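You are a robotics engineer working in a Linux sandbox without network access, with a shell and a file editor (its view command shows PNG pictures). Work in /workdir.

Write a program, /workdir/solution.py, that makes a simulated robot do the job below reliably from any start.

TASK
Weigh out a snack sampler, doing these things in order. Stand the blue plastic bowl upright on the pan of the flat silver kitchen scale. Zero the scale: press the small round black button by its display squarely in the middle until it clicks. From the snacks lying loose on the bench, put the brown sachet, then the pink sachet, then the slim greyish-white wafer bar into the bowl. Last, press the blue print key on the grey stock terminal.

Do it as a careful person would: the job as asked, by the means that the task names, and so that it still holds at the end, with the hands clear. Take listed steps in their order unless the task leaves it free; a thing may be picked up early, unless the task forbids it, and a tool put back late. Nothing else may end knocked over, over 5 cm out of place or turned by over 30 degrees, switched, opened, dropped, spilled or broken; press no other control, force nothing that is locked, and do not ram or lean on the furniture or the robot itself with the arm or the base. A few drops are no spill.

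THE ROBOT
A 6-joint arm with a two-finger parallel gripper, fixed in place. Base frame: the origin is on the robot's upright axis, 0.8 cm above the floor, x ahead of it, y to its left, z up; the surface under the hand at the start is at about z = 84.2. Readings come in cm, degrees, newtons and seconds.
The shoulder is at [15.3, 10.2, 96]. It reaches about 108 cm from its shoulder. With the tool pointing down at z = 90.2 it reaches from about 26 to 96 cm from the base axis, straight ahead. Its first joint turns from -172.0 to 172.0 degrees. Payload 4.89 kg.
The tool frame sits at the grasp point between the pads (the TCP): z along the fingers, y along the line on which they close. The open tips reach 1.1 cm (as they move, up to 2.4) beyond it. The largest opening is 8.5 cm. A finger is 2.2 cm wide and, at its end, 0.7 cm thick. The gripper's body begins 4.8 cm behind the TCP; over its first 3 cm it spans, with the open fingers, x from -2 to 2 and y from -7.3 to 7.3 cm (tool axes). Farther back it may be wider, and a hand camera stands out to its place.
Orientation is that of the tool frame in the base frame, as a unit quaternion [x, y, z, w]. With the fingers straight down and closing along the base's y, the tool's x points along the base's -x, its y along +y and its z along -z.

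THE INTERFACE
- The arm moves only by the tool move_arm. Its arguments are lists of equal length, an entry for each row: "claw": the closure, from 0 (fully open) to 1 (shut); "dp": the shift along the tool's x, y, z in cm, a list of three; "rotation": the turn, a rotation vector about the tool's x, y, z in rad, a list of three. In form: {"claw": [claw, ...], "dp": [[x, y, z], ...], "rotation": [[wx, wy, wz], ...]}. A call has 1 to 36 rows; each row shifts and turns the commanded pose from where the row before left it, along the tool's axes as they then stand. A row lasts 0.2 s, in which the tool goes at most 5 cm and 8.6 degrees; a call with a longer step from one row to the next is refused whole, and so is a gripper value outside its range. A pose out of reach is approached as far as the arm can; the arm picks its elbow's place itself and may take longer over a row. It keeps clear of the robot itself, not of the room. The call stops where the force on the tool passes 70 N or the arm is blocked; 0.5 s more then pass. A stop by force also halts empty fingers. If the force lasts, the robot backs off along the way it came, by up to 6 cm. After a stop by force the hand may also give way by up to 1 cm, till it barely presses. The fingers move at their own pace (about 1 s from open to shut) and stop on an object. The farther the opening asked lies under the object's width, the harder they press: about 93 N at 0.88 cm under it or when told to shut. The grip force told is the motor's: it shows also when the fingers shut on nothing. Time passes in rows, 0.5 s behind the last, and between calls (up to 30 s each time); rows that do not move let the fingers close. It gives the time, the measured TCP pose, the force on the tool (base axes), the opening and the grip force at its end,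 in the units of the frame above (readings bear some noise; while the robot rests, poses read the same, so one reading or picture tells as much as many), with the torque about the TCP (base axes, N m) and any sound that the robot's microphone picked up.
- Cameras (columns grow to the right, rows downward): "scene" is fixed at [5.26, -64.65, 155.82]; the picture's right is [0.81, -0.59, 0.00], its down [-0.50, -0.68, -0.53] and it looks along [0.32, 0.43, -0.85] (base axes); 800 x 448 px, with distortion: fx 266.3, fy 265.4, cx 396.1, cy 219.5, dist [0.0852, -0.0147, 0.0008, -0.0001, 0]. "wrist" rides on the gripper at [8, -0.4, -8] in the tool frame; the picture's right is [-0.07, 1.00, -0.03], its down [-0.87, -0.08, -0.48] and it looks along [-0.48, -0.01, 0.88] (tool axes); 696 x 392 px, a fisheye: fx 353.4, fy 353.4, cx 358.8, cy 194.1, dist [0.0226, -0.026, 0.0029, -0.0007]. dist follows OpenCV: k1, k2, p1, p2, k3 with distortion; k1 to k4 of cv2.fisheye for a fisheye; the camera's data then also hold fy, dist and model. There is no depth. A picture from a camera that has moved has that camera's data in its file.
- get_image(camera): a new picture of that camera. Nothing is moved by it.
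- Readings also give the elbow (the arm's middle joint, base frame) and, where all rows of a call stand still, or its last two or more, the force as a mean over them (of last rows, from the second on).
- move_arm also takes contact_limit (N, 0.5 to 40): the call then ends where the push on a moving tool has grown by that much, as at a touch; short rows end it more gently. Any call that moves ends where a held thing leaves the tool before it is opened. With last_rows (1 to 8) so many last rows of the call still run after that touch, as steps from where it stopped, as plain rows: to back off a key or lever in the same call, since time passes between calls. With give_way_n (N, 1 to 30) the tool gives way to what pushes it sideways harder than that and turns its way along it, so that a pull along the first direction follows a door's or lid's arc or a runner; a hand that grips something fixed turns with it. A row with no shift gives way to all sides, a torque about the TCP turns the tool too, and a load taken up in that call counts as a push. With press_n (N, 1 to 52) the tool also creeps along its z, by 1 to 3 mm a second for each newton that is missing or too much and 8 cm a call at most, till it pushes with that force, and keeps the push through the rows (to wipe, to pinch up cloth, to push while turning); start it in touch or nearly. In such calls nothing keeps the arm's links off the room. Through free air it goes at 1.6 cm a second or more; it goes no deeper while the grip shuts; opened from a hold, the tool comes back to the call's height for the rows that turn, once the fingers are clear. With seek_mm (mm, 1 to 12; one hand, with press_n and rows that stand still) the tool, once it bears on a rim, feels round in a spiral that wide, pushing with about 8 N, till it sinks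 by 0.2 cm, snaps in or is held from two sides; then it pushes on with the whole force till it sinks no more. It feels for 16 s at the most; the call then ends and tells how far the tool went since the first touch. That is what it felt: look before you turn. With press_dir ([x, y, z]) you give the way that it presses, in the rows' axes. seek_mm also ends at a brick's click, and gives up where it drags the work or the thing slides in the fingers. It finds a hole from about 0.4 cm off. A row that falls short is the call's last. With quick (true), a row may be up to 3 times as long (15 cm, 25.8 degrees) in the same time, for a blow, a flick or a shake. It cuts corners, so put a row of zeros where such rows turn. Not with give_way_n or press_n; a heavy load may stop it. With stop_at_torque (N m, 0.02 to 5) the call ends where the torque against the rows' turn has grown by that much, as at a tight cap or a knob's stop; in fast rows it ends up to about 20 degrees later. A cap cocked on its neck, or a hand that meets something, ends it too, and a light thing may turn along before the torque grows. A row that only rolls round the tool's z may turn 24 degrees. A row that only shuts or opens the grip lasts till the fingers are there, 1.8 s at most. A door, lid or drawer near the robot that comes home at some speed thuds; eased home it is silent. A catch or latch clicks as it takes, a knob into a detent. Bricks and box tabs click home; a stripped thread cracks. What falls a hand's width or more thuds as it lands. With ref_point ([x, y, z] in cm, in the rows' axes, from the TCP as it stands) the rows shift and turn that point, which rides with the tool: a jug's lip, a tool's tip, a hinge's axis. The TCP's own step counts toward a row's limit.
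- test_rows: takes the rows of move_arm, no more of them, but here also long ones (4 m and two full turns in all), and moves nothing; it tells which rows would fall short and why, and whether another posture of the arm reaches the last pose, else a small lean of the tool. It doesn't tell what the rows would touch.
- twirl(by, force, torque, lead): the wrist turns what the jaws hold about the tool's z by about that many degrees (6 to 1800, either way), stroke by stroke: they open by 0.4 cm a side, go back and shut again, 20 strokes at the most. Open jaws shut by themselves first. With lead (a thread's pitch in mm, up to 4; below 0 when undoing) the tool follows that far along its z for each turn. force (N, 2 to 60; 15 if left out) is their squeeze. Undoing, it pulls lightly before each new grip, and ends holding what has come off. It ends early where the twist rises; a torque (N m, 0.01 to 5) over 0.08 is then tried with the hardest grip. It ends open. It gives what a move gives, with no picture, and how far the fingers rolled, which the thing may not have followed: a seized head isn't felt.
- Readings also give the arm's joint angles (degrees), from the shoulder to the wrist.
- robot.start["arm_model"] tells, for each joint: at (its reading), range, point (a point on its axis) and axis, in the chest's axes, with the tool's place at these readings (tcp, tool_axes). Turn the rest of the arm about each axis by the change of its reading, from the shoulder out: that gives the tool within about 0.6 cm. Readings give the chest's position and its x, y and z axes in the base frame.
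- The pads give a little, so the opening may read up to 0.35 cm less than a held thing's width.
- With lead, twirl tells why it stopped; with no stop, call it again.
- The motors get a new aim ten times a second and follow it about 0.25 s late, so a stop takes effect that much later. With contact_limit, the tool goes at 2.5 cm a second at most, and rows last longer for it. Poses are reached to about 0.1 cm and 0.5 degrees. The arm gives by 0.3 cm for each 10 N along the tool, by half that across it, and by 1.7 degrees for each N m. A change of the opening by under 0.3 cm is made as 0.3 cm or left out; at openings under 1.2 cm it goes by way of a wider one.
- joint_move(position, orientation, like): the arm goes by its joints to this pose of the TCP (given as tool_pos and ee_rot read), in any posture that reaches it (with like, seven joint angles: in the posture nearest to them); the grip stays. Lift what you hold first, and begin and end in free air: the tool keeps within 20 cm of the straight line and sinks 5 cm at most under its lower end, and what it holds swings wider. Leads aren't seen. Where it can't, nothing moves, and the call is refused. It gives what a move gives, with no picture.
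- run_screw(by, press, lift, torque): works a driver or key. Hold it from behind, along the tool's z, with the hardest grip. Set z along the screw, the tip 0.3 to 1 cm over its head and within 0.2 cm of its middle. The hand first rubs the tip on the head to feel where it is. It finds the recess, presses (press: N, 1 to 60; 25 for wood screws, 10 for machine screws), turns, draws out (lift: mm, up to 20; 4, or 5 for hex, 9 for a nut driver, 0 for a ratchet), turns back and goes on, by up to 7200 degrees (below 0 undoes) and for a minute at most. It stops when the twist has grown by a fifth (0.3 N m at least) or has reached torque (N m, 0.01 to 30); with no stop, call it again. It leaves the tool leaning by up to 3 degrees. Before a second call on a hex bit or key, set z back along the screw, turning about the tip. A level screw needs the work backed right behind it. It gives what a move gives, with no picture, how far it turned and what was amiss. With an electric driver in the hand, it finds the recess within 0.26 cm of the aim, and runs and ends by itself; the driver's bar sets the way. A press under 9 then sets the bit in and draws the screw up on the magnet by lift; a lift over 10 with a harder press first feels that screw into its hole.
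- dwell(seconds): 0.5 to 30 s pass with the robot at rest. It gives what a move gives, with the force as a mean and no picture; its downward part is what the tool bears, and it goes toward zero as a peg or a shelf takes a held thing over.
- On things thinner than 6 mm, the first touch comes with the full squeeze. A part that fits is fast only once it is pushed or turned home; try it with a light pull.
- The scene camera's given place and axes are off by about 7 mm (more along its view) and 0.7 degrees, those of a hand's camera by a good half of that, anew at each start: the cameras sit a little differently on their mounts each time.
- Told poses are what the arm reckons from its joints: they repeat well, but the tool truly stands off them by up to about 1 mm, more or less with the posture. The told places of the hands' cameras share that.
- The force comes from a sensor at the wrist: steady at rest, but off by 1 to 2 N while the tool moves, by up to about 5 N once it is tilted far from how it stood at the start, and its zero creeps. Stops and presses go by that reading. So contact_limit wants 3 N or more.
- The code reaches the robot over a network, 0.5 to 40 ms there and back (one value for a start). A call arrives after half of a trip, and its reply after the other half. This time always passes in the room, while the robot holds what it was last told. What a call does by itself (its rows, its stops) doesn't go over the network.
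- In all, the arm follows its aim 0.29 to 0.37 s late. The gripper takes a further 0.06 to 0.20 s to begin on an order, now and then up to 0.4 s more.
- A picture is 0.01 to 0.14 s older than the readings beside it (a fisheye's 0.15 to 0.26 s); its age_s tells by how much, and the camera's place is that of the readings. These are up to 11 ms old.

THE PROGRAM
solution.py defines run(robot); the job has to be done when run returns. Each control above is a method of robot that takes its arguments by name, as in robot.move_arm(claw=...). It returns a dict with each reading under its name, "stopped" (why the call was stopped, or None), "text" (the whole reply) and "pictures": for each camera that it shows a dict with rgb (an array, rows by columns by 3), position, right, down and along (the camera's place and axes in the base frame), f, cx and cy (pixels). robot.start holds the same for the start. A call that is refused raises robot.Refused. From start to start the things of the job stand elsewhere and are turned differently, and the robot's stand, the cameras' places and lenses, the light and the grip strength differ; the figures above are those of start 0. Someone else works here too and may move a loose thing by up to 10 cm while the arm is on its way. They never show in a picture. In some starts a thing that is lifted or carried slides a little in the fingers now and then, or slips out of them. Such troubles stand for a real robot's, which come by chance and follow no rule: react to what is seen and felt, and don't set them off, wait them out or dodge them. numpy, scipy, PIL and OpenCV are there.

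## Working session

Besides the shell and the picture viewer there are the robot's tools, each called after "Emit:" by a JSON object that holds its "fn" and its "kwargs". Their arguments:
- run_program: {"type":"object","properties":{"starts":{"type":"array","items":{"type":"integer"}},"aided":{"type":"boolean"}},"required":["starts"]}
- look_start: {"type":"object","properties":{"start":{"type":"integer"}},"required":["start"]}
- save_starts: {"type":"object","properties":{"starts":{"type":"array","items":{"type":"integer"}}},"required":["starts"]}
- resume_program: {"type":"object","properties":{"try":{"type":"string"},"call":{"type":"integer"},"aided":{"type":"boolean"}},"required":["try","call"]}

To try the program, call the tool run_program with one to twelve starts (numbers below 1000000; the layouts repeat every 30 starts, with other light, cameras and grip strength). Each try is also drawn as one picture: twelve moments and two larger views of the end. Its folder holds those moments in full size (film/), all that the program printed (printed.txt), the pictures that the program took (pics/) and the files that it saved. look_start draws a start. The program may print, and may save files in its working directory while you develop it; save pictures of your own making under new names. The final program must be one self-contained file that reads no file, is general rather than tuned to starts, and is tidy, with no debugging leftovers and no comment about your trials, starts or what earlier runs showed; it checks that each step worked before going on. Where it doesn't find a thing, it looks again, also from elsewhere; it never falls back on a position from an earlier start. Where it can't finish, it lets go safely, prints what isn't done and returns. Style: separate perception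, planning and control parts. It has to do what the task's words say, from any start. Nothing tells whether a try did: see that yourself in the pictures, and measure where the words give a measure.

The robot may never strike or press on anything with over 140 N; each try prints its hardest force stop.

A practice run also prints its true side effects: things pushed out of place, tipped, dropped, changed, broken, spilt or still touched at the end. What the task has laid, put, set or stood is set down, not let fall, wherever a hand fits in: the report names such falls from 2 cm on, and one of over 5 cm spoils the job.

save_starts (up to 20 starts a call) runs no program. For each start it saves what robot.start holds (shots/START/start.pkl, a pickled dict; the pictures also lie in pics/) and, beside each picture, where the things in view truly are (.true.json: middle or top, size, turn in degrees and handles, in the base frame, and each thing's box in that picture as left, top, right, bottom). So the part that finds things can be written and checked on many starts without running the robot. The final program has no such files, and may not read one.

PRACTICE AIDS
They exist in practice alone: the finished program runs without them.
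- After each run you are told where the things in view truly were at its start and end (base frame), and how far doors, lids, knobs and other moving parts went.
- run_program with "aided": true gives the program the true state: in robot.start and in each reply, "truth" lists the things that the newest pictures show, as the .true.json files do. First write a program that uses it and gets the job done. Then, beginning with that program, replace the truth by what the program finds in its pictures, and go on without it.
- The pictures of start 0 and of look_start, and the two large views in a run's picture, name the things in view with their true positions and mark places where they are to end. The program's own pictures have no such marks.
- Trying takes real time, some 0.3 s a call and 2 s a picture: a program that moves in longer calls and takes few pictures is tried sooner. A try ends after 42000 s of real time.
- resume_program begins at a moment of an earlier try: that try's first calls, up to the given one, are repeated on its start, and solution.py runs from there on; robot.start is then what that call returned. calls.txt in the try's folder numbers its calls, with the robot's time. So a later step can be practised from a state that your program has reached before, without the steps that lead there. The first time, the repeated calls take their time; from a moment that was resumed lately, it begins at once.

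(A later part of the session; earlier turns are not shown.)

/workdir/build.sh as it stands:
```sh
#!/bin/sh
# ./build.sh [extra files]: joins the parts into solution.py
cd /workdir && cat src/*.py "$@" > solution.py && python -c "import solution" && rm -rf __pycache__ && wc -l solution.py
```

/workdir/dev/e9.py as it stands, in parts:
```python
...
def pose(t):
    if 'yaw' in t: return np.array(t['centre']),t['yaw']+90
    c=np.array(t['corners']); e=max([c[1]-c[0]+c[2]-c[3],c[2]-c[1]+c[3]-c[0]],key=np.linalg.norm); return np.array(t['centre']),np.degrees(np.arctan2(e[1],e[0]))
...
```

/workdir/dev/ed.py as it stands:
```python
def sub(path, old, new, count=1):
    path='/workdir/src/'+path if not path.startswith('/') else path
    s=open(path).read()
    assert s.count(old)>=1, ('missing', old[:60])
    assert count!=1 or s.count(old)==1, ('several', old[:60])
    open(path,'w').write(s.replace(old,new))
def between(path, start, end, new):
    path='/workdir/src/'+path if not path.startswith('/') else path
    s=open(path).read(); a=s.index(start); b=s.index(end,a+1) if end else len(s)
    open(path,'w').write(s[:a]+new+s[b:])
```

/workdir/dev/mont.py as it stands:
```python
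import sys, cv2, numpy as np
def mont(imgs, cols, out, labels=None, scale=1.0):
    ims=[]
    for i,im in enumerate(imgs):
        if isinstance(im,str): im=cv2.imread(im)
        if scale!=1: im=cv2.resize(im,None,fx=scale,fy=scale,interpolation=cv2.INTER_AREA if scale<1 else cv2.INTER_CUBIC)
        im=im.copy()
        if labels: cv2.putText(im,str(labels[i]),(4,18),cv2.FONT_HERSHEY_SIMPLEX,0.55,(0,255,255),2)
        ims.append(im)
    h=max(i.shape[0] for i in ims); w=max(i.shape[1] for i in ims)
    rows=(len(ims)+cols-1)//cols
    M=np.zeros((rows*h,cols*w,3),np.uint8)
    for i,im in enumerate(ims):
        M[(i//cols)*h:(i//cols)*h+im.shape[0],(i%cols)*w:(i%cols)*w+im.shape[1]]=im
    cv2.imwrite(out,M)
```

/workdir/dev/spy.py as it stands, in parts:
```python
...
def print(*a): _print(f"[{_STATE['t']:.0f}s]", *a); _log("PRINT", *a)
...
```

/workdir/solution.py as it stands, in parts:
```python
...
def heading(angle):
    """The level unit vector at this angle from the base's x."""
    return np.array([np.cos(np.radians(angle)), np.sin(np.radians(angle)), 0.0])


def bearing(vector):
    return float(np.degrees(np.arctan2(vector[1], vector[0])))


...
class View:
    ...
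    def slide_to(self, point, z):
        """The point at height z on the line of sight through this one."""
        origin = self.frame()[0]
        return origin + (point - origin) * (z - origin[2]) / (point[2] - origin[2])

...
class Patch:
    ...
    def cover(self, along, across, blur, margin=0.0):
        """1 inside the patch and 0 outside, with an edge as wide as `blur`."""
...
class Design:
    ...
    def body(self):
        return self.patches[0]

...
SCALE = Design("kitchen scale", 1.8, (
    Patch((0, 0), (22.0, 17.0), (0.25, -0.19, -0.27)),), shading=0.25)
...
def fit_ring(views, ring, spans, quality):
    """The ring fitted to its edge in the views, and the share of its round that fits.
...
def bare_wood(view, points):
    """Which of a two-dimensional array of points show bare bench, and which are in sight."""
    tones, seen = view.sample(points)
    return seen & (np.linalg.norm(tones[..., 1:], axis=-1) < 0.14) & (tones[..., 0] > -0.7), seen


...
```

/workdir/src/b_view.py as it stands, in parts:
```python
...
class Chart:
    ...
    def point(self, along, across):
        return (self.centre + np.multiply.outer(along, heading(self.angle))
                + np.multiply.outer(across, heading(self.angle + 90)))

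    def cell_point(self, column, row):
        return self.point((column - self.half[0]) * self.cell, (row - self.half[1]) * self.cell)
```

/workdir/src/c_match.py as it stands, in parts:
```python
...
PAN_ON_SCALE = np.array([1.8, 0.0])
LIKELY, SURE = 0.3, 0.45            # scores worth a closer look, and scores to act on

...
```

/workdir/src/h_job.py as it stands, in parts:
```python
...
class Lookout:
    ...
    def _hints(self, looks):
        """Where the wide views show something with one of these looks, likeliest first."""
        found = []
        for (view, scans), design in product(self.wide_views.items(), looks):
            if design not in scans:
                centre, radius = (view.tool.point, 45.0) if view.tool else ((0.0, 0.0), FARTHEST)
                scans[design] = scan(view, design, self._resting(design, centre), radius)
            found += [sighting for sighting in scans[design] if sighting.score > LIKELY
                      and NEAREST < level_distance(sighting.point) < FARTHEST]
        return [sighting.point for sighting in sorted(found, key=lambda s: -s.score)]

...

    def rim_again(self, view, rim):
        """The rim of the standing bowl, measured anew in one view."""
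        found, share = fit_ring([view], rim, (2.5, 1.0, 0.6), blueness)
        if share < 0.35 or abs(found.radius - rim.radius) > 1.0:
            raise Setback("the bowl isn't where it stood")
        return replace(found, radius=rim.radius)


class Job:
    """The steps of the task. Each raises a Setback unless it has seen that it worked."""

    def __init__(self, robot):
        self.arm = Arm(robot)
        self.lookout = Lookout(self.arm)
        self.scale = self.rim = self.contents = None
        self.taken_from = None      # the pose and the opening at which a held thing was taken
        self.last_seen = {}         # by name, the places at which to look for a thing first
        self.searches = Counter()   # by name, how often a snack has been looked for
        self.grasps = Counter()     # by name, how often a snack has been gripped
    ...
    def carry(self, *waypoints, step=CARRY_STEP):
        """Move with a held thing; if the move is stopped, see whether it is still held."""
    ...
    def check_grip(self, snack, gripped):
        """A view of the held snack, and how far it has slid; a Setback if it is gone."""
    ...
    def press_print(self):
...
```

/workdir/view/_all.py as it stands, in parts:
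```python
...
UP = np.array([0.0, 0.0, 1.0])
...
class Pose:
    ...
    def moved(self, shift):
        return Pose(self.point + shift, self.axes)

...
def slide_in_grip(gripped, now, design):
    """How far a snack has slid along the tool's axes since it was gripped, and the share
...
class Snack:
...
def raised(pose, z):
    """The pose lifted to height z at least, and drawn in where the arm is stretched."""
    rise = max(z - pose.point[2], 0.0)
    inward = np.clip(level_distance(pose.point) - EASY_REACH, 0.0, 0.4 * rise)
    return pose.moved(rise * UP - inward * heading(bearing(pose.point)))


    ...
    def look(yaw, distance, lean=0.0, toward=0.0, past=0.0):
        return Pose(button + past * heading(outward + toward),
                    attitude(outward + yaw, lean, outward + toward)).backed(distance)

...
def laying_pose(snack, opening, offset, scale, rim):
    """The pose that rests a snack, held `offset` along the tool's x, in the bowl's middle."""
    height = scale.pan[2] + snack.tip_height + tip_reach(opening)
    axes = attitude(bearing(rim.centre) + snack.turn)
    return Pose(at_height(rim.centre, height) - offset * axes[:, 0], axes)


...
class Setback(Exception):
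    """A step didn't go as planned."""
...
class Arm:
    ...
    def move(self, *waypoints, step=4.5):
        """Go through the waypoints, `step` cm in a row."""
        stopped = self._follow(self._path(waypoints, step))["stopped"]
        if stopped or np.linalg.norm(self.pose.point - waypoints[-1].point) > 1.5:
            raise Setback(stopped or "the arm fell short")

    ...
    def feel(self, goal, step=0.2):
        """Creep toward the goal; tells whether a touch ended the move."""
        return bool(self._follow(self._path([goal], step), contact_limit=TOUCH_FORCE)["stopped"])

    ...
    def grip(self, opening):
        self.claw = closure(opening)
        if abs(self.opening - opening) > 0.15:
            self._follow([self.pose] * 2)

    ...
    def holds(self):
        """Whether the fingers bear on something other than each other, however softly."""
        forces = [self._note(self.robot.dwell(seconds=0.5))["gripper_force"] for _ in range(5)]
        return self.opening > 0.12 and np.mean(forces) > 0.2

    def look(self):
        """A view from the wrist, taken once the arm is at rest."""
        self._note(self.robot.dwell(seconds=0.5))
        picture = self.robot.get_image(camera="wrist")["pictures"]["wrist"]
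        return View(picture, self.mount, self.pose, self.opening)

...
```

```bash
cd /workdir && cat src/d_measure.py src/e_checks.py
```

```text
@dataclass(frozen=True)
class Ring:
    """A circle in space: the bowl's rim, or the button's outline."""
    centre: np.ndarray
    radius: float
    normal: np.ndarray

    @property
    def tilt(self):
        return float(np.degrees(np.arccos(min(self.normal[2], 1.0))))

    def outward(self, angle):
        """The unit vector in the ring's plane toward this compass angle."""
        direction = heading(angle) - self.normal * (heading(angle) @ self.normal)
        return direction / np.linalg.norm(direction)


def blueness(tones):
    return np.clip((-tones[..., 1] - tones[..., 2] - 0.6) / 0.7, 0, 1)


def darkness(tones):
    return -np.exp(tones[..., 0])


def ring_edge(view, ring, span, quality):
    """The points within `span` of the ring where `quality` falls off outward."""
    radii = ring.radius + np.linspace(-span, span, 81)
    spokes = np.array([ring.outward(angle) for angle in range(0, 360, 4)])
    tones, seen = view.sample(ring.centre + spokes[:, None] * radii[:, None])
    values = gaussian_filter1d(quality(tones), 2.5, axis=1)
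    fall = (values[:, :-8] - values[:, 8:]) * (seen[:, :-8] & seen[:, 8:])
    best = np.argmax(fall, 1)
    good = (fall.max(1) > 0.08) & seen[np.arange(len(best)), np.minimum(best + 12, 80)]
    return (ring.centre + spokes * radii[best + 4, None])[good]


def fit_ring(views, ring, spans, quality):
    """The ring fitted to its edge in the views, and the share of its round that fits.

    One view gives its place in its own plane; more views give its height and tilt too."""
    share, unknowns = 0.0, 3 if len(views) == 1 else 6
    for span in spans:
        edges = [(view.frame()[0], ring_edge(view, ring, span, quality)) for view in views]
        if min(len(points) for _, points in edges) < 20:
            return ring, 0.0

        def changed(values, start=ring):
            x, y, growth, z, tilt_x, tilt_y = np.append(values, np.zeros(3))[:6]
            normal = start.normal + (tilt_x, tilt_y, 0.0)
            return Ring(start.centre + (x, y, z), start.radius + growth,
                        normal / np.linalg.norm(normal))

        def misfit(values, edges=edges):
            trial, errors = changed(values), []
            for origin, points in edges:
                rays = points - origin
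                rays *= ((trial.centre - origin) @ trial.normal / (rays @ trial.normal))[:, None]
                errors.append(np.linalg.norm(origin + rays - trial.centre, axis=1) - trial.radius)
            return np.concatenate(errors)

        tolerance = 0.06 + 0.025 * ring.radius
        fit = least_squares(misfit, np.zeros(unknowns), loss="soft_l1", f_scale=tolerance / 3)
        ring, share = changed(fit.x), np.sum(np.abs(fit.fun) < tolerance) / (90 * len(views))
    return ring, float(share)


def find_button(view, near, radius):
    """The middle of the tare button within `radius` of a point at its height, or None."""
    for rough in scan(view, TARE_BUTTON, near, radius, cell=0.15):
        if rough.score > LIKELY:
            start = Ring(rough.point, BUTTON_RADIUS, UP)
            ring, share = fit_ring([view], start, (0.45, 0.35), darkness)
            if share > 0.65 and abs(ring.radius / start.radius - 1) < 0.25:
                return ring.centre
    return None


def calibrate(sightings):
    """The wrist camera's mount from one point sighted in views from several sides.

    Returns the mount, the point, and by how many pixels the worst sighting misses."""
    pixels = [view.pixels(point) for view, point in sightings]

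    def misfit(values):
        mount = Mount(values[3:6], values[6:])
        errors = [view.pixels(values[:3], mount) - pixel
                  for (view, _), pixel in zip(sightings, pixels)]
        return np.concatenate(errors + [mount.shift * (0.6, 0.6, 0.2), mount.turn * 25.0])

    fit = least_squares(misfit, np.append(sightings[0][1], np.zeros(6)), x_scale="jac")
    return Mount(fit.x[3:6], fit.x[6:]), fit.x[:3], float(np.abs(fit.fun[:-6]).max())


def triangulated(sighting, other):
    """The sighting at the height where its line of sight meets that of another one."""
    def gap(z):
        return level_distance(*(s.view.slide_to(s.point, z) for s in (sighting, other)))

    z = min(sighting.point[2] + np.arange(-2.5, 2.6, 0.1), key=gap)
    return replace(sighting, point=sighting.view.slide_to(sighting.point, z))


def surface_height(first, second, centre, heights):
    """The height at which the wood and the low things on it line up in two views."""
    def agreement(z):
        details, shared = [], True
        for view in (first, second):
            point = first.slide_to(centre, z)
            span = first.frame()[0][2] - z
            chart = Chart(view, point, 0.8 * span, span / 130)
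            fine = chart.tone - cv2.GaussianBlur(chart.tone, (0, 0), 4)
            details.append(np.tanh(cv2.GaussianBlur(fine, (0, 0), 0.8) / 0.03))
            wood = np.linalg.norm(chart.tone[..., 1:], axis=-1) < 0.12
            shared &= shrunk(chart.seen, 7) & ~shrunk(~wood, 2)
        a, b = (detail[shared] for detail in details)
        return 2 * (a * b).sum() / ((a * a).sum() + (b * b).sum() + 300.0)

    scores = [agreement(z) for z in heights]
    return float(heights[int(np.argmax(scores))]), float(max(scores))


@dataclass(frozen=True)
class Scale:
    """The scale's place: its button, and the compass angle from its display to its pan."""
    button: np.ndarray
    angle: float

    def spot(self, place):
        along, across = place - BUTTON_ON_SCALE
        return self.button + along * heading(self.angle) + across * heading(self.angle + 90)

    @property
    def pan(self):
        return self.spot(PAN_ON_SCALE) - UP * (TARE_BUTTON.height - SCALE.height)

    def display_chart(self, view, cell):
        return Chart(view, self.spot(DISPLAY_ON_SCALE), np.divide(DISPLAY.size, 2) + 0.7,
                     cell, self.angle + 90)


def find_scale(view, near, radius):
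    """The scale, from its button near a point and the greenish display beside it, or None."""
    button = find_button(view, near, radius)
    if button is None:
        return None

    def contrast(angle):
        chart = Scale(button, angle).display_chart(view, 0.15)
        green = chart.tone[..., 2] - chart.tone[..., 1]
        inside = DISPLAY.cover(chart.along, chart.across, 0.1) > 0.5
        sides = [green[~inside & (chart.across * side > 0)].mean() for side in (-1, 1)]
        return (green[inside].mean() - np.mean(sides) - 0.25 * np.ptp(sides)) * chart.seen.mean()

    scores = gaussian_filter1d([contrast(angle) for angle in range(360)], 2.0, mode="wrap")
    return Scale(button, wrap(float(np.argmax(scores)))) if scores.max() > 0.04 else None


def reading_width(view, scale):
    """How wide the text in the scale's display is, or None if it can't be made out."""
    chart = scale.display_chart(view, 0.06)
    inside = DISPLAY.cover(chart.along, chart.across, 0.06, -0.2) > 0.5
    brightness = cv2.GaussianBlur(chart.tone[..., 0], (0, 0), 1.0)
    ink = cv2.morphologyEx(brightness, cv2.MORPH_BLACKHAT, np.ones((15, 15))) * inside
    if ink.max() < 0.2 or not chart.seen[inside].all():
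        return None
    return float(np.ptp(chart.along[0, (ink > 0.4 * ink.max()).sum(0) >= 3]))


def bare_wood(view, points):
    """Which of a two-dimensional array of points show bare bench, and which are in sight."""
    tones, seen = view.sample(points)
    return seen & (np.linalg.norm(tones[..., 1:], axis=-1) < 0.14) & (tones[..., 0] > -0.7), seen


def clutter(view, points):
    """The share of the points at which something lies on the bench."""
    wood, seen = bare_wood(view, points)
    return float(np.mean(seen & ~wood))


def grip_window(view, design, shift=(0.0, 0.0, 0.0)):
    """A grid of points on the half of a gripped snack that the wrist camera sees."""
    length, width = design.body.size
    x, y = np.meshgrid(np.arange(1.5, length / 2 - 0.6, 0.12),
                       np.arange(-0.4 * width, 0.4 * width, 0.12))
    return view.tool.to_base(np.stack([x, y, np.full_like(x, 1.3)], -1) + shift)


def slide_in_grip(gripped, now, design):
    """How far a snack has slid along the tool's axes since it was gripped, and the share
    of it that still looks the same there.

    A plain wrapper matches all along itself, so the match nearest to its end is taken."""
    def blurred(view, shift):
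        tones, seen = view.sample(grip_window(view, design, shift))
        return cv2.GaussianBlur(tones * np.float32([0.25, 1, 1]), (0, 0), 1.5), shrunk(seen, 2)

    def likeness(shift):
        image, seen = blurred(now, shift)
        change = (image - model)[seen & model_seen]
        if len(change) < 0.5 * seen.size:
            return 0.0
        change -= np.clip(np.median(change, 0), -light, light)
        return float(np.exp(-(change ** 2).sum(1) / 0.1 ** 2).mean())

    model, model_seen = blurred(gripped, np.zeros(3))
    light = np.float32([0.08, 0.02, 0.02])
    best = max(product(np.arange(-3.0, 3.1, 0.3), (-0.25, 0.0, 0.25), (0.0, 0.5, 1.0, 1.5)),
               key=lambda shift: likeness(shift) * np.exp(0.11 * shift[0]))
    return np.array(best), likeness(best)


def bowl_contents(view, rim):
    """A chart of the bowl with what lies in it and over its rim."""
    return Chart(view, rim.centre, 0.85 * BOWL.body.size[0], 0.15)


def added_areas(before, after, radius):
    """The areas in cm2 that a thing new to the bowl covers within the rim and outside it."""
    change = cv2.GaussianBlur((after.tone - before.tone) * np.float32([0.5, 1, 1]), (0, 0), 2.0)
    changed = (np.linalg.norm(change, axis=-1) > 0.2) & before.seen & after.seen
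    _, blobs = cv2.connectedComponents((~shrunk(~shrunk(changed, 3), 3)).astype(np.uint8))
    beyond = np.hypot(after.along, after.across) - radius
    inside = (blobs > 0) & (beyond < -0.7)
    outside = np.isin(blobs, blobs[inside]) & (beyond > 0.3)
    return inside.sum() * after.cell ** 2, outside.sum() * after.cell ** 2
```

```bash
cd /workdir && cat src/f_plan.py src/g_control.py
```

```text
# ======================================================================================
# Planning
# ======================================================================================

STRAIGHT_DOWN = np.diag([-1.0, 1.0, -1.0])
WRIST_MIDDLE = -20.0        # the yaw, from straight outward, with the last joint at mid-range
EASY_REACH = 88.0           # beyond this the arm has to draw in as it rises
BOWL_WALL_LEAN = 18.5
GRASP_OFFSETS = (0.0, -1.0, 1.0, -2.0, 2.0)     # along a snack, from its middle
GRASP_LEANS = (0, 8, -8, 15, -15, -22, -30)     # a lean over 0 brings the camera lower


@dataclass(frozen=True)
class Snack:
    """A snack and how it is handled."""
    design: Design
    label: Patch            # on its back
    squeeze: float          # the opening that holds it, as a share of its width
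    tip_height: float       # of the fingertips over the pan when it rests in the bowl
    turn: float             # how it is laid in the bowl, from straight outward

    @property
    def name(self):
        return self.design.name

    @property
    def looks(self):
        """Face up or face down on the bench, or face up on a low thing or the bowl's rim."""
        front = self.design
        return (front, replace(front, patches=(front.body, self.label), trust=0.76),
                *(replace(front, height=height, margin=0.0, on_wood=False, trust=0.95)
                  for height in (3.2, 6.5)))

    @property
    def width(self):
        return self.design.body.size[1]

    @property
    def wide_opening(self):
        return min(self.width + 2.0, FULL_OPENING)

    def holding_opening(self, earlier_grips):
        """A wrapper stays narrower where it has been gripped, so later grips go closer."""
        return (self.squeeze - 0.08 * min(earlier_grips, 3)) * self.width


SNACKS = (Snack(BROWN_SACHET, SACHET_LABEL, squeeze=0.65, tip_height=1.3, turn=45.0),
          Snack(PINK_SACHET, SACHET_LABEL, squeeze=0.62, tip_height=2.5, turn=45.0),
          Snack(WAFER_BAR, BAR_LABEL, squeeze=0.56, tip_height=4.3, turn=-45.0))


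def attitude(yaw, lean=0.0, toward=0.0):
    """Fingers down with the camera looking along `yaw`, then leant toward a compass angle."""
    return turn_about(heading(toward - 90), lean) @ turn_about(UP, yaw) @ STRAIGHT_DOWN


def lean_of(direction):
    """The shortest turn that takes the upright to this direction."""
    axis = np.cross(UP, direction)
    return Rotation.from_rotvec(axis / np.sinc(np.arcsin(np.linalg.norm(axis)) / np.pi))


def coordinates(pose):
    """A pose as its point, its lean, and its yaw counted within the last joint's range."""
    lean = lean_of(-pose.axes[:, 2])
    middle = bearing(pose.point) + WRIST_MIDDLE
    yaw = middle + wrap(bearing(lean.inv().apply(-pose.axes[:, 0])) - middle)
    return np.concatenate([pose.point, np.degrees(lean.as_rotvec()), [yaw]])


def poses_between(start, goal, step, turn):
    """Poses from after the start up to the goal, at most `step` and `turn` apart."""
    first = coordinates(start)
    change = coordinates(goal) - first
    count = 1 + int(max(np.linalg.norm(change[:3]) / step,
                        (np.linalg.norm(change[3:6]) + abs(change[6])) / turn))
    return [Pose(c[:3], Rotation.from_rotvec(np.radians(c[3:6])).as_matrix() @ attitude(c[6]))
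            for c in first + np.outer(np.arange(1, count + 1) / count, change)]


def raised(pose, z):
    """The pose lifted to height z at least, and drawn in where the arm is stretched."""
    rise = max(z - pose.point[2], 0.0)
    inward = np.clip(level_distance(pose.point) - EASY_REACH, 0.0, 0.4 * rise)
    return pose.moved(rise * UP - inward * heading(bearing(pose.point)))


def route(start, goal, floor):
    """Waypoints to the goal that cross the bench no lower than `floor`."""
    return [raised(pose, floor) for pose in (start, goal) if pose.point[2] < floor - 0.3] + [goal]


def overview_poses(spot):
    """Poses from which the wrist camera sees the bench round a spot, best first."""
    outward = bearing(spot)
    least = np.clip(1.5 * (level_distance(spot) - 78.0), 0.0, 25.0)
    leans = ((least, 0), (least + 10, 0), (least + 20, 0), (20, -90), (20, 90))
    poses = [Pose(spot, attitude(outward, lean, outward + toward)) for lean, toward in leans]
    return [Pose(pose.to_base((3.5, 0.0, -27.0)), pose.axes) for pose in poses]


def display_pose(button, yaw):
    """A slanting look at the button and the display, which keeps the glare off them."""
    return Pose(button, attitude(yaw, 20.0, yaw)).backed(12.0)


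def calibration_poses(button):
    """Looks at the button from many sides; the looks past it show how far off the lens is."""
    outward = bearing(button)

    def look(yaw, distance, lean=0.0, toward=0.0, past=0.0):
        return Pose(button + past * heading(outward + toward),
                    attitude(outward + yaw, lean, outward + toward)).backed(distance)

    return [look(45, 12.0, lean=20, toward=-45), look(90, 10.0, past=8.0),
            look(0, 10.0, lean=15, toward=180), look(-90, 10.0, past=8.0),
            look(-45, 12.0, lean=20, toward=45), look(0, 12.0, toward=-90, past=9.0),
            look(0, 22.0, toward=90, past=12.0)]


def rim_grasp(rim, yaw, side):
    """The pose with the bowl's wall between the fingers, on the left (90) or right (-90)."""
    point = rim.centre + (rim.radius - 0.3) * rim.outward(yaw + side) - 0.2 * rim.normal
    axes = attitude(yaw, BOWL_WALL_LEAN, yaw + side + 180)
    return Pose(point, lean_of(rim.normal).as_matrix() @ axes)


def strip(start, end, width):
    """A grid of points on the level strip between two points."""
    across = heading(bearing(end - start) + 90)
    return np.linspace(start, end, 30)[:, None] + np.outer(np.linspace(-0.5, 0.5, 15) * width, across)


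def bowl_sides(view, rim, yaw, bench):
    """The two sides on which the bowl can be taken, the freer one first."""
    def crowding(side):
        centre, outward = at_height(rim.centre, bench), heading(yaw + side)
        return clutter(view, strip(centre + (rim.radius + 2) * outward,
                                   centre + (rim.radius + 5) * outward, 5.0))

    return sorted((90, -90), key=crowding)


def way_is_clear(view, rim, scale, bench):
    """Whether only bare bench lies between the bowl and the scale."""
    start, end = at_height(rim.centre, bench), at_height(scale.pan, bench)
    points = strip(start, end, 1.6 * rim.radius)
    local = (points - scale.spot(np.zeros(2))) @ turn_about(UP, scale.angle)
    between = ((SCALE.body.cover(local[..., 0], local[..., 1], 0.1, 2.5) < 0.5)
               & (np.linalg.norm(points - view.slide_to(rim.centre, bench), axis=-1) > rim.radius + 3))
    return np.mean(between & ~bare_wood(view, points)[0]) < 0.02


def hand_meets_bowl(pose, opening, rim):
    """Whether the finger links or the camera would come against the bowl."""
    span = opening / 2 + 3.5
    parts = pose.to_base([(0, -span, -5.0), (0, span, -5.0), (8.0, 0, -6.0)])
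    return any(level_distance(part, rim.centre) < rim.radius + room
               for part, room in zip(parts, (1.0, 1.0, 3.5)))


def snack_grasps(snack, sighting, rim):
    """Poses with the open fingertips on the ground at both sides of the snack, best first.

    The hand leans only along the snack, so that both tips stay equally low."""
    outward, gap = bearing(sighting.point), snack.wide_opening / 2
    options = []
    for yaw, offset in product((sighting.angle, sighting.angle + 180), GRASP_OFFSETS):
        twist = abs(wrap(yaw - outward - WRIST_MIDDLE / 2))
        if twist > 150:
            continue
        spot, along = sighting.spot(offset) - snack.design.height * UP, 1.4 * heading(yaw)
        tips = [spot + (gap + 0.7) * heading(yaw + side) for side in (90, -90)]
        crowding = sum(clutter(sighting.view, strip(tip - along, tip + along, 0.8)) for tip in tips)
        for lean in GRASP_LEANS:
            pose = Pose(spot, attitude(yaw, lean, yaw))
            pose = pose.backed(tip_reach(2 * gap) + 1.1 * np.tan(np.radians(abs(lean))))
            options.append((twist / 60 + 0.6 * abs(offset) + 0.3 * abs(lean) + 4 * crowding
                            + 10 * hand_meets_bowl(pose, 2 * gap, rim), pose))
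    return [pose for _, pose in sorted(options, key=lambda option: option[0])]


def laying_pose(snack, opening, offset, scale, rim):
    """The pose that rests a snack, held `offset` along the tool's x, in the bowl's middle."""
    height = scale.pan[2] + snack.tip_height + tip_reach(opening)
    axes = attitude(bearing(rim.centre) + snack.turn)
    return Pose(at_height(rim.centre, height) - offset * axes[:, 0], axes)


def pressing_poses(spot, yaw):
    """Poses with the shut fingertips on a key, the upright one first."""
    return [Pose(spot, attitude(yaw, lean, bearing(spot))).backed(tip_reach(0.0))
            for lean in (0.0, 8.0, 16.0)]


# ======================================================================================
# Control
# ======================================================================================

ROWS_PER_CALL = 36
TOUCH_FORCE = 3.5
PRESS_FORCES = (5, 10, 18, 28, 40, 52)


class Setback(Exception):
    """A step didn't go as planned."""


def closure(opening):
    return float(np.clip(1 - opening / FULL_OPENING, 0, 1))


class Arm:
    """Moves the tool by poses in the base frame, and keeps the newest readings."""

    def __init__(self, robot):
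        self.robot, self.mount = robot, Mount()
        self._note(robot.start)
        self.claw = closure(self.opening)

    def _note(self, reply):
        self.pose = Pose(np.array(reply["tool_pos"], float),
                         Rotation.from_quat(reply["ee_rot"]).as_matrix())
        self.opening = reply["grip_width"]
        return reply

    def _path(self, waypoints, step, turn=8.0):
        path = [self.pose]
        for goal in waypoints:
            path += poses_between(path[-1], goal, step, turn)
        return path

    def _rows(self, path):
        pairs = list(zip(path, path[1:]))
        return {"claw": [self.claw] * len(pairs),
                "dp": [a.to_tool(b.point).tolist() for a, b in pairs],
                "rotation": [Rotation.from_matrix(a.axes.T @ b.axes).as_rotvec().tolist()
                             for a, b in pairs]}

    def _follow(self, path, **options):
        for first in range(0, len(path) - 1, ROWS_PER_CALL):
            rows = self._rows(path[first:first + ROWS_PER_CALL + 1])
            reply = self._note(self.robot.move_arm(**rows, **options))
            if reply["stopped"]:
                break
        return reply

    def first_reachable(self, poses, floor):
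        """The first of the poses that the arm can get to by a route over `floor`."""
        for pose in poses:
            path = self._path(route(self.pose, pose, floor), step=4.5)
            picks = np.linspace(0, len(path) - 1, min(len(path), ROWS_PER_CALL + 1))
            rows = self._rows([path[round(pick)] for pick in picks])
            if not self.robot.test_rows(**rows).get("would fall short"):
                return pose
        raise Setback("the place is out of reach")

    def move(self, *waypoints, step=4.5):
        """Go through the waypoints, `step` cm in a row."""
        stopped = self._follow(self._path(waypoints, step))["stopped"]
        if stopped or np.linalg.norm(self.pose.point - waypoints[-1].point) > 1.5:
            raise Setback(stopped or "the arm fell short")

    def travel(self, goal, floor, step=4.5):
        self.move(*route(self.pose, goal, floor), step=step)

    def feel(self, goal, step=0.2):
        """Creep toward the goal; tells whether a touch ended the move."""
        return bool(self._follow(self._path([goal], step), contact_limit=TOUCH_FORCE)["stopped"])

    def push_till_click(self):
        """Push along the fingers, harder and harder; tells whether a click was heard."""
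        return any("click" in str(self._follow([self.pose] * 6, press_n=force).get("heard"))
                   for force in PRESS_FORCES)

    def grip(self, opening):
        self.claw = closure(opening)
        if abs(self.opening - opening) > 0.15:
            self._follow([self.pose] * 2)

    def pinch(self, opening):
        """Shut the fingers with their tips held level, so that they get under a low thing."""
        for _ in range(3):
            count = 2 + int(abs(self.opening - opening) / 0.35)
            widths = np.linspace(self.opening, opening, count)
            path = [self.pose.backed(tip_reach(width) - tip_reach(widths[0])) for width in widths]
            rows = self._rows(path) | {"claw": [closure(width) for width in widths[1:]]}
            self.claw = closure(opening)
            if not self._note(self.robot.move_arm(**rows))["stopped"]:
                return

    def holds(self):
        """Whether the fingers bear on something other than each other, however softly."""
        forces = [self._note(self.robot.dwell(seconds=0.5))["gripper_force"] for _ in range(5)]
        return self.opening > 0.12 and np.mean(forces) > 0.2

    def look(self):
        """A view from the wrist, taken once the arm is at rest."""
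        self._note(self.robot.dwell(seconds=0.5))
        picture = self.robot.get_image(camera="wrist")["pictures"]["wrist"]
        return View(picture, self.mount, self.pose, self.opening)

    def look_from_room(self):
        return View(self.robot.get_image(camera="scene")["pictures"]["scene"], Mount())
```

```bash
cd /workdir/dev && cat ed.py && cat > /tmp/e1.py <<'EOF'
from ed import *
between('h_job.py', '    def check_grip(self, snack, gripped):', '    def press_print(self):', '''    def lift(self, snack, gripped, height):
        """Lift a gripped snack. If it seems to be gone, the fingers are still opened low."""
        arm, start = self.arm, self.arm.pose
        self.carry(start.moved(3.0 * UP), step=1.0)
        self.carry(raised(arm.pose, height))
        if slide_in_grip(gripped, arm.look(), snack.design)[1] < 0.25 and not arm.holds():
            self.taken_from = start.moved(1.5 * UP), snack.wide_opening
            raise Setback("it is no longer seen between the fingers")

    def lay_in_bowl(self, snack, gripped, offset):
        arm, origin = self.arm, self.arm.pose.point
        height = max(self.rim.centre[2] + 6.0, origin[2] + 4.0)
        self.lift(snack, gripped, height)
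        self.last_seen[snack.name] = list(np.linspace(self.rim.centre, origin, 5))
        self.carry(raised(laying_pose(snack, arm.opening, offset, self.scale, self.rim), height))
        view = arm.look()
        slide, likeness = slide_in_grip(gripped, view, snack.design)
        if likeness > 0.35 and abs(slide) > 0.7:
            offset += slide
        self.rim = self.lookout.rim_again(view, self.rim)
        rest = laying_pose(snack, arm.opening, offset, self.scale, self.rim)
        self.carry(raised(rest, self.rim.centre[2] + 4.0))
        arm.feel(rest, step=0.4)
        arm.grip(snack.width + 0.3)
        self.taken_from = None
        arm.move(raised(arm.pose, height), step=1.0)

''')
EOF
cat drop.py; cat spy.py; cat digest.sh
```

```text
def sub(path, old, new, count=1):
    path='/workdir/src/'+path if not path.startswith('/') else path
    s=open(path).read()
    assert s.count(old)>=1, ('missing', old[:60])
    assert count!=1 or s.count(old)==1, ('several', old[:60])
    open(path,'w').write(s.replace(old,new))
def between(path, start, end, new):
    path='/workdir/src/'+path if not path.startswith('/') else path
    s=open(path).read(); a=s.index(start); b=s.index(end,a+1) if end else len(s)
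    open(path,'w').write(s[:a]+new+s[b:])

# ---- development fault injection
_carry, _DROPPED = Job.carry, set()
def _carry2(self, *wps, step=CARRY_STEP):
    arm = self.arm; a, b = arm.pose, wps[-1]; key = len(self.grasps)
    if level_distance(a.point, b.point) > 10 and key not in _DROPPED:
        _DROPPED.add(key)
        rng = np.random.default_rng(int(abs(arm.robot.start["tool_pos"][0]) * 1000) + key)
        f = rng.uniform(0.15, 1.0)
        if len(wps) > 1: arm.move(wps[0], step=step); a = arm.pose
        ps = poses_between(a, raised(b, a.point[2]), 0.5, 8); p = ps[int(f * (len(ps) - 1))]
        arm.move(p, step=step); w = FULL_OPENING * (1 - arm.claw)
        arm.grip(min(8.5, w + 3.5)); arm.grip(w)
        print("DROP", key, "at", round(level_distance(p.point, b.point), 1), "before the goal")
        wps = wps[-1:]
    _carry(self, *wps, step=step)
Job.carry = _carry2


# ---- development trace (not part of the final program)
import pickle as _pickle, time as _time
np.set_printoptions(precision=2, suppress=True, linewidth=200)
_SHOTS, _LOG, _STATE = [], [], {"t": 0.0, "truth": {}, "tag": ""}
def _log(*a): _LOG.append(f"{_STATE['t']:6.1f} #{len(_SHOTS)-1:<3d} " + " ".join(str(x) for x in a))
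def _short(r):
    if isinstance(r, (tuple, list)): return "(" + ", ".join(_short(x) for x in r[:3]) + ")"
    if isinstance(r, Sighting): return f"S{len(r.design.patches)}{r.point} a{r.angle:.0f} s{r.score:.2f} z{r.zoom:.2f}"
    if isinstance(r, Ring): return f"R{r.centre} r{r.radius:.2f} t{r.tilt:.1f}"
    if isinstance(r, Scale): return f"Scale{r.button} a{r.angle:.0f} pan{r.pan}"
    if isinstance(r, Mount): return f"M{r.shift}{np.degrees(r.turn)}"
    if isinstance(r, Pose): return f"P{coordinates(r)}"
    if isinstance(r, (float, np.floating)): return f"{r:.3f}"
    if isinstance(r, (View, Chart)): return "."
    return str(r)
def _trace(name, when=lambda *a, **k: True):
    f = globals()[name]
    def g(*a, **k):
        r = f(*a, **k)
        if when(*a, **k): _log(name, *[x.name for x in a if isinstance(x, Design)], _short(r[:2] if name == "scan" else r))
        return r
    globals()[name] = g
for _n in ("surface_height", "calibrate", "find_scale", "reading_width", "slide_in_grip", "added_areas", "triangulated", "refine", "way_is_clear", "bowl_sides"):
    if _n in globals(): _trace(_n)
_trace("scan", lambda v, d, c, r, *a, **k: r < 40 and d is not TARE_BUTTON)
_trace("fit_ring", lambda v, ring, *a: ring.radius > 3)
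class _Spy:
    def __init__(s, robot): s.r, s.start, s.Refused, s.last = robot, robot.start, robot.Refused, robot.start
    def __getattr__(s, name):
        def call(**k):
            import sys
            r = getattr(s.r, name)(**k)
            tr = r.get("truth") or []
            for t in (tr if isinstance(tr, list) else tr["things"]): _STATE["truth"][t["name"]] = t
            f, names = sys._getframe(1), []
            while f: names.append(f.f_code.co_name); f = f.f_back
            where = "<".join(n for n in names[:names.index("persist") if "persist" in names else 3] if n[0] not in "_<")
            if "tool_pos" in r: s.last = r; _STATE["t"] = r["time"]
            if name == "get_image" and len(_SHOTS) < 110:
                l = s.last; c = k["camera"]
                _SHOTS.append(dict(tag=where, cam=c, pic=r["pictures"][c], p=np.array(l["tool_pos"]), R=Rotation.from_quat(l["ee_rot"]).as_matrix(), w=l["grip_width"], t=l["time"], truth=dict(_STATE["truth"]), mount=(_STATE["arm"].mount.shift, _STATE["arm"].mount.turn)))
            if name == "test_rows" and r.get("would fall short"): _log("short", str(r["would fall short"])[:120])
            if name == "move_arm" and (r["stopped"] or r.get("heard") or len(k) > 3 or len(k["claw"]) == 1 and "grip" in where or "pinch" in where or "carry" in where):
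                _log(where, np.array(r["tool_pos"]), "F", r["wrist_force"], "w", r["grip_width"], r["gripper_force"], k.get("press_n", ""), (r["stopped"] or "")[:40], r.get("heard") or "")
            return r
        return call
_mgf = Arm.holds
def _mgf2(self):
    r = _mgf(self); _log("holds", r, self.robot.last["gripper_force"]); return r
Arm.holds = _mgf2
_arm_init, _run, _print = Arm.__init__, run, print
def _init(self, robot): _arm_init(self, robot); _STATE["arm"] = self
Arm.__init__ = _init
def print(*a): _print(f"[{_STATE['t']:.0f}s]", *a); _log("PRINT", *a)
def run(robot):
    t0 = _time.process_time()
    try: _run(_Spy(robot))
    finally:
        _log("cpu", round(_time.process_time() - t0, 1))
        open("log.txt", "w").write("\n".join(_LOG) + "\n"); _pickle.dump(_SHOTS, open("shots.pkl", "wb"))
#!/bin/sh
# digest of the traces of one run
for d in /workdir/runs/$1_*; do echo -n "${d##*start}: "; grep -m1 calibrate $d/log.txt | sed 's/.*(M//; s/\]\[.*, / miss /' | tr '\n' ' '
grep fit_ring $d/log.txt | sed 's/.* r\([0-9.]*\) t.*/\1/' | head -4 | tr '\n' ' '; grep reading_width $d/log.txt | awk '{printf "zero %s ", $NF}'
grep added_areas $d/log.txt | sed 's/.*added_areas (\([0-9]*\)[.0-9]*, \([0-9]*\).*/\1:\2/' | tr '\n' ' '; echo "stops $(grep -c 'held thing' $d/log.txt)"; done
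```

```bash
cd /workdir && grep -h -i "stopped" runs/02[3-7]*/log.txt | sed 's/[0-9.-]\+/N/g' | cut -c1-220 | sort | uniq -c | sort -rn | head -20; ls runs | tail -30
```

```text
     24  N #N  feel<take<put_in_bowl [N N N] F [N, N, N] w N N  stopped in row N: the force on the tool 
     19   N #N  feel<move_bowl<stand_bowl [ N N  N] F [N, N, N] w N N  stopped in row N: the force on the tool 
     15  N #N  feel<take<put_in_bowl [ N N  N] F [N, N, N] w N N  stopped in row N: the force on the tool 
     12  N #N  feel<take<put_in_bowl [N  N N] F [N, N, N] w N N  stopped in row N: the force on the tool 
      8  N #N  feel<take<put_in_bowl [  N N  N] F [N, N, N] w N N  stopped in row N: the force on the tool 
      6  N #N  feel<take<put_in_bowl [N N  N] F [N, N, N] w N N  stopped in row N: the force on the tool 
      5  N #N  feel<take<put_in_bowl [ N  N  N] F [N, N, N] w N N  stopped in row N: the force on the tool 
      4  N #N  feel<take<put_in_bowl [ N N   N] F [N, N, N] w N N  stopped in row N: the force on the tool 
      2  N #N  feel<take<put_in_bowl [N N N ] F [N, N, N] w N N  stopped in row N: the force on the tool 
      2   N #N  feel<move_bowl<stand_bowl [ N N   N] F [N, N, N] w N N  stopped in row N: the force on the tool 
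      1  N #N  pinch<take<put_in_bowl [N   N N] F [N, N, N] w N N  stopped in row N: the held thing left t 
      1  N #N  pinch<take<put_in_bowl [ N N  N] F [N, N, N] w N N  stopped in row N: the held thing left th 
      1  N #N  feel<take<put_in_bowl [N N N  ] F [N, N, N] w N N  stopped in row N: the force on the tool 
      1  N #N  feel<take<put_in_bowl [N  N N ] F [N, N, N] w N N  stopped in row N: the force on the tool 
      1  N #N  feel<take<put_in_bowl [N  N  N] F [N, N, N] w N N  stopped in row N: the force on the tool 
      1  N #N  feel<take<put_in_bowl [N  N   N] F [N, N, N] w N N  stopped in row N: the force on the tool 
      1  N #N  feel<take<put_in_bowl [ N N  N ] F [N, N, N] w N N  stopped in row N: the force on the tool 
      1  N #N  feel<take<put_in_bowl [  N N  N ] F [N, N, N] w N N  stopped in row N: the force on the tool 
      1  N #N  feel<move_bowl<stand_bowl [ N N  N] F [N, N, N] w N N  stopped in row N: the force on the tool 
      1   N #N  feel<move_bowl<stand_bowl [ N N  N ] F [N, N, N] w N N  stopped in row N: the force on the tool 
023_start6
024_start24
025_start114
025_start12
025_start24
025_start38
026_start120
026_start121
026_start122
026_start123
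026_start124
026_start125
026_start126
026_start127
026_start129
026_start130
026_start145
026_start146
027_start129
027_start131
027_start133
027_start134
027_start135
027_start136
027_start137
027_start138
027_start139
027_start147
027_start148
027_start149
```

```bash
cd /workdir/dev && sed -i 's/self.carry(start.moved(3.0 \* UP), step=1.0)/self.carry(raised(start, start.point[2] + 3.0), step=1.0)/' /tmp/e1.py && cat >> /tmp/e1.py <<'EOF'
sub('e_checks.py', '''    """How far a snack has slid along the tool's axes since it was gripped, and the share
    of it that still looks the same there.
''', '''    """How far a snack has slid along the tool's x since it was gripped, and the share
    of it that still looks the same there.
''')
sub('e_checks.py', '    return np.array(best), likeness(best)', '    return float(best[0]), likeness(best)')
sub('c_match.py', 'LIKELY, SURE = 0.3, 0.45            # scores worth a closer look, and scores to act on',
 'FAINT, LIKELY, SURE = 0.22, 0.3, 0.45       # scores: worth a look, confirming, convincing')
sub('h_job.py', 'if sighting.score > LIKELY\n', 'if sighting.score > FAINT\n')
EOF
PYTHONPATH=. python /tmp/e1.py && cd .. && awk 'length>100{print FILENAME": "FNR": "length}' src/*.py; python -m pyflakes --version; python -m pycodestyle --version; cat dev/t_scalehint.py; cat dev/common.py
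```

```text
src/f_plan.py: 131: 102
src/f_plan.py: 150: 103
from common import *
from dataclasses import replace
D={'now':S.SCALE}
D['dull']=replace(S.SCALE,patches=(S.Patch((0,0),(22,17),(0.0,-0.17,-0.24)),))
D['flat']=replace(S.SCALE,patches=(S.Patch((0,0),(22,17),(0.15,-0.19,-0.27)),),shading=0.1)
D['mild']=replace(S.SCALE,patches=(S.Patch((0,0),(22,17),(0.15,-0.15,-0.22)),),shading=0.15)
R={n:[] for n in D}
for pat in ('025_*','026_*','027_*'):
  for i,sh in runs(pat):
    log=open(glob.glob(f'/workdir/runs/{pat[:3]}_start{i}/log.txt')[0]).read()
    z=float(log.split('surface_height (')[1].split(',')[0]); pan=np.array([float(x) for x in log.split(' pan[')[-1].split(']')[0].split()])
    vs=[mkview(s) for s in sh[:3]]
    for n,d in D.items():
        f=[]
        for v in vs:
            c,r=(v.tool.point,45.) if v.tool else ((0,0),103)
            f+=[s for s in S.scan(v,d,S.at_height(c,z+1.8),r,angles=range(0,180,10)) if 32<S.level_distance(s.point)<103]
        t=max([s.score for s in f if S.level_distance(s.point,pan)<9]+[0]); o=max([s.score for s in f if S.level_distance(s.point,pan)>14]+[0])
        R[n].append(f'{t*100:.0f}/{o*100:.0f}')
for n in D: print(n,*R[n])
import json,pickle,numpy as np
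def load(i):
    s=pickle.load(open(f'/workdir/shots/{i}/start.pkl','rb'))
    t={}
    for c in ('wrist','scene'):
        for x in json.load(open(f'/workdir/shots/{i}/pics/000_{c}.true.json'))['things']: t[x['name']]=x
    return s,t
import glob,sys,types,cv2
from scipy.spatial.transform import Rotation
from mont import mont
np.set_printoptions(precision=2,suppress=True,linewidth=200)
def source(): return ''.join(open(f).read() for f in sorted(glob.glob('/workdir/src/*.py')))
S=types.ModuleType('S'); sys.modules['S']=S; exec(compile(source(),'/workdir/view/_all.py','exec'),S.__dict__); open('/workdir/view/_all.py','w').write(source())
def mkview(s,mount=None):
    if s['cam']=='scene': return S.View(s['pic'],S.Mount())
    return S.View(s['pic'],mount or S.Mount(),S.Pose(s['p'],s['R']),s['w'])
def runs(pat='007_*'):
    for d in sorted(glob.glob('/workdir/runs/'+pat)):
        try: yield d.split('start')[-1],pickle.load(open(d+'/shots.pkl','rb'))
        except FileNotFoundError: pass
def starts():
    for d in sorted(glob.glob('/workdir/shots/*'),key=lambda d:int(d.split('/')[-1])):
        i=int(d.split('/')[-1]); s,t=load(i)
        yield i,[dict(tag='start',cam=c,pic=s['pictures'][c],p=np.array(s['tool_pos']),R=Rotation.from_quat(s['ee_rot']).as_matrix(),w=8.5,truth=t) for c in ('scene','wrist')]
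def tone2bgr(t):
    t=t+np.float32([4.85,0.27,0.35]); g=t[...,0]-(t[...,1]-t[...,2])/3
    return np.clip(np.exp(np.stack([g-t[...,2],g,g+t[...,1]],-1))-10,0,255).astype(np.uint8)
def true_pose(T,n):
    z0=T['kitchen scale pan']['top'][2]-1.8
    if n=='scale':
        t=T['kitchen scale pan']; a=t['yaw']+90; return np.array(t['top'])-1.81*S.heading(a),a
    if n=='key': return np.array(T['print key']['centre'])+[0,0,.35],T['kitchen scale pan']['yaw']+180
    if n=='bowl': return np.array(T['plastic bowl']['centre'])+[0,0,3.05],0
    t=T[dict(brown='cocoa biscuit sachet',pink='sugar cracker sachet',bar='coconut wafer bar')[n]]
    if 'yaw' in t: return np.array(t['centre']),t['yaw']+90
    c=np.array(t['corners']); e=[c[1]-c[0]+c[2]-c[3],c[2]-c[1]+c[3]-c[0]]
    return np.array(t['centre']),S.bearing(max(e,key=np.linalg.norm))
python3.13: No module named pyflakes
python3.13: No module named pycodestyle
```

```bash
cd /workdir/dev && cat > /tmp/e2.py <<'EOF'
from ed import *
sub('f_plan.py', '''    across = heading(bearing(end - start) + 90)
    return np.linspace(start, end, 30)[:, None] + np.outer(np.linspace(-0.5, 0.5, 15) * width, across)
''', '''    across = width * heading(bearing(end - start) + 90)
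    return np.linspace(start, end, 30)[:, None] + np.linspace(-across / 2, across / 2, 15)
''')
sub('f_plan.py', '''    between = ((SCALE.body.cover(local[..., 0], local[..., 1], 0.1, 2.5) < 0.5)
               & (np.linalg.norm(points - view.slide_to(rim.centre, bench), axis=-1) > rim.radius + 3))
    return np.mean(between & ~bare_wood(view, points)[0]) < 0.02
''', '''    off_scale = SCALE.body.cover(local[..., 0], local[..., 1], 0.1, 2.5) < 0.5
    off_bowl = np.linalg.norm(points - view.slide_to(rim.centre, bench), axis=-1) > rim.radius + 3
    return np.mean(off_scale & off_bowl & ~bare_wood(view, points)[0]) < 0.02
''')
EOF
PYTHONPATH=. python /tmp/e2.py && cd .. && awk 'length>100{print FILENAME": "FNR": "length}' src/*.py; ./build.sh && cat > /tmp/unused.py <<'EOF'
import ast,collections
src=open('/workdir/solution.py').read(); t=ast.parse(src)
uses=collections.Counter()
for n in ast.walk(t):
    if isinstance(n,ast.Name) and isinstance(n.ctx,ast.Load): uses[n.id]+=1
    if isinstance(n,ast.Attribute) and isinstance(n.ctx,ast.Load): uses[n.attr]+=1
for n in ast.walk(t):
    names=[]
    if isinstance(n,(ast.FunctionDef,ast.ClassDef)): names=[n.name]
    if isinstance(n,ast.Name) and isinstance(n.ctx,ast.Store): names=[n.id]
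    if isinstance(n,ast.Attribute) and isinstance(n.ctx,ast.Store): names=[n.attr]
    if isinstance(n,ast.alias): names=[n.asname or n.name]
    if isinstance(n,ast.arg): names=[n.arg]
    for x in names:
        if not uses[x] and not x.startswith('__') and x!='_': print('unused',x,n.lineno)
for f in ast.walk(t):
    if isinstance(f,ast.FunctionDef):
        st={n.id for n in ast.walk(f) if isinstance(n,ast.Name) and isinstance(n.ctx,ast.Store)}|{a.arg for a in f.args.args}
        ld={n.id for n in ast.walk(f) if isinstance(n,ast.Name) and isinstance(n.ctx,ast.Load)}
        for x in st-ld-{'_'}: print('local unused',f.name,x)
EOF
python /tmp/unused.py; ./build.sh dev/spy.py
```

```text
1352 solution.py
unused run 1346
unused cell_point 186
local unused rim_again self
1414 solution.py
```

```bash
cd /workdir/dev && grep -l "cell_point\|rim_again" *.py; cat > /tmp/e3.py <<'EOF'
from ed import *
sub('b_view.py', '''
    def cell_point(self, column, row):
        return self.point((column - self.half[0]) * self.cell, (row - self.half[1]) * self.cell)
''', '')
between('h_job.py', '\n    def rim_again(self, view, rim):', '\n\nclass Job:', '''

def rim_again(view, rim):
    """The rim of the standing bowl, measured anew in one view."""
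    found, share = fit_ring([view], rim, (2.5, 1.0, 0.6), blueness)
    if share < 0.35 or abs(found.radius - rim.radius) > 1.0:
        raise Setback("the bowl isn't where it stood")
    return replace(found, radius=rim.radius)
''')
sub('h_job.py', 'self.lookout.rim_again(', 'rim_again(', count=0)
EOF
PYTHONPATH=. python /tmp/e3.py && cd .. && ./build.sh && python /tmp/unused.py && grep -n -B6 -A10 "^def rim_again" solution.py && ./build.sh dev/spy.py
```

```text
1350 solution.py
unused run 1344
1096-        rim, share = fit_ring([view, self.arm.look()], start, (3.0, 1.5, 0.8, 0.6), blueness)
1097-        if share < 0.5 or abs(rim.radius / start.radius - 1) > 0.15:
1098-            raise Setback("the bowl's rim wasn't made out")
1099-        return (replace(rim, normal=UP) if rim.tilt < 6.0 else rim), view
1100-
1101-
1102:def rim_again(view, rim):
1103-    """The rim of the standing bowl, measured anew in one view."""
1104-    found, share = fit_ring([view], rim, (2.5, 1.0, 0.6), blueness)
1105-    if share < 0.35 or abs(found.radius - rim.radius) > 1.0:
1106-        raise Setback("the bowl isn't where it stood")
1107-    return replace(found, radius=rim.radius)
1108-
1109-
1110-class Job:
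1111-    """The steps of the task. Each raises a Setback unless it has seen that it worked."""
1112-
1412 solution.py
```

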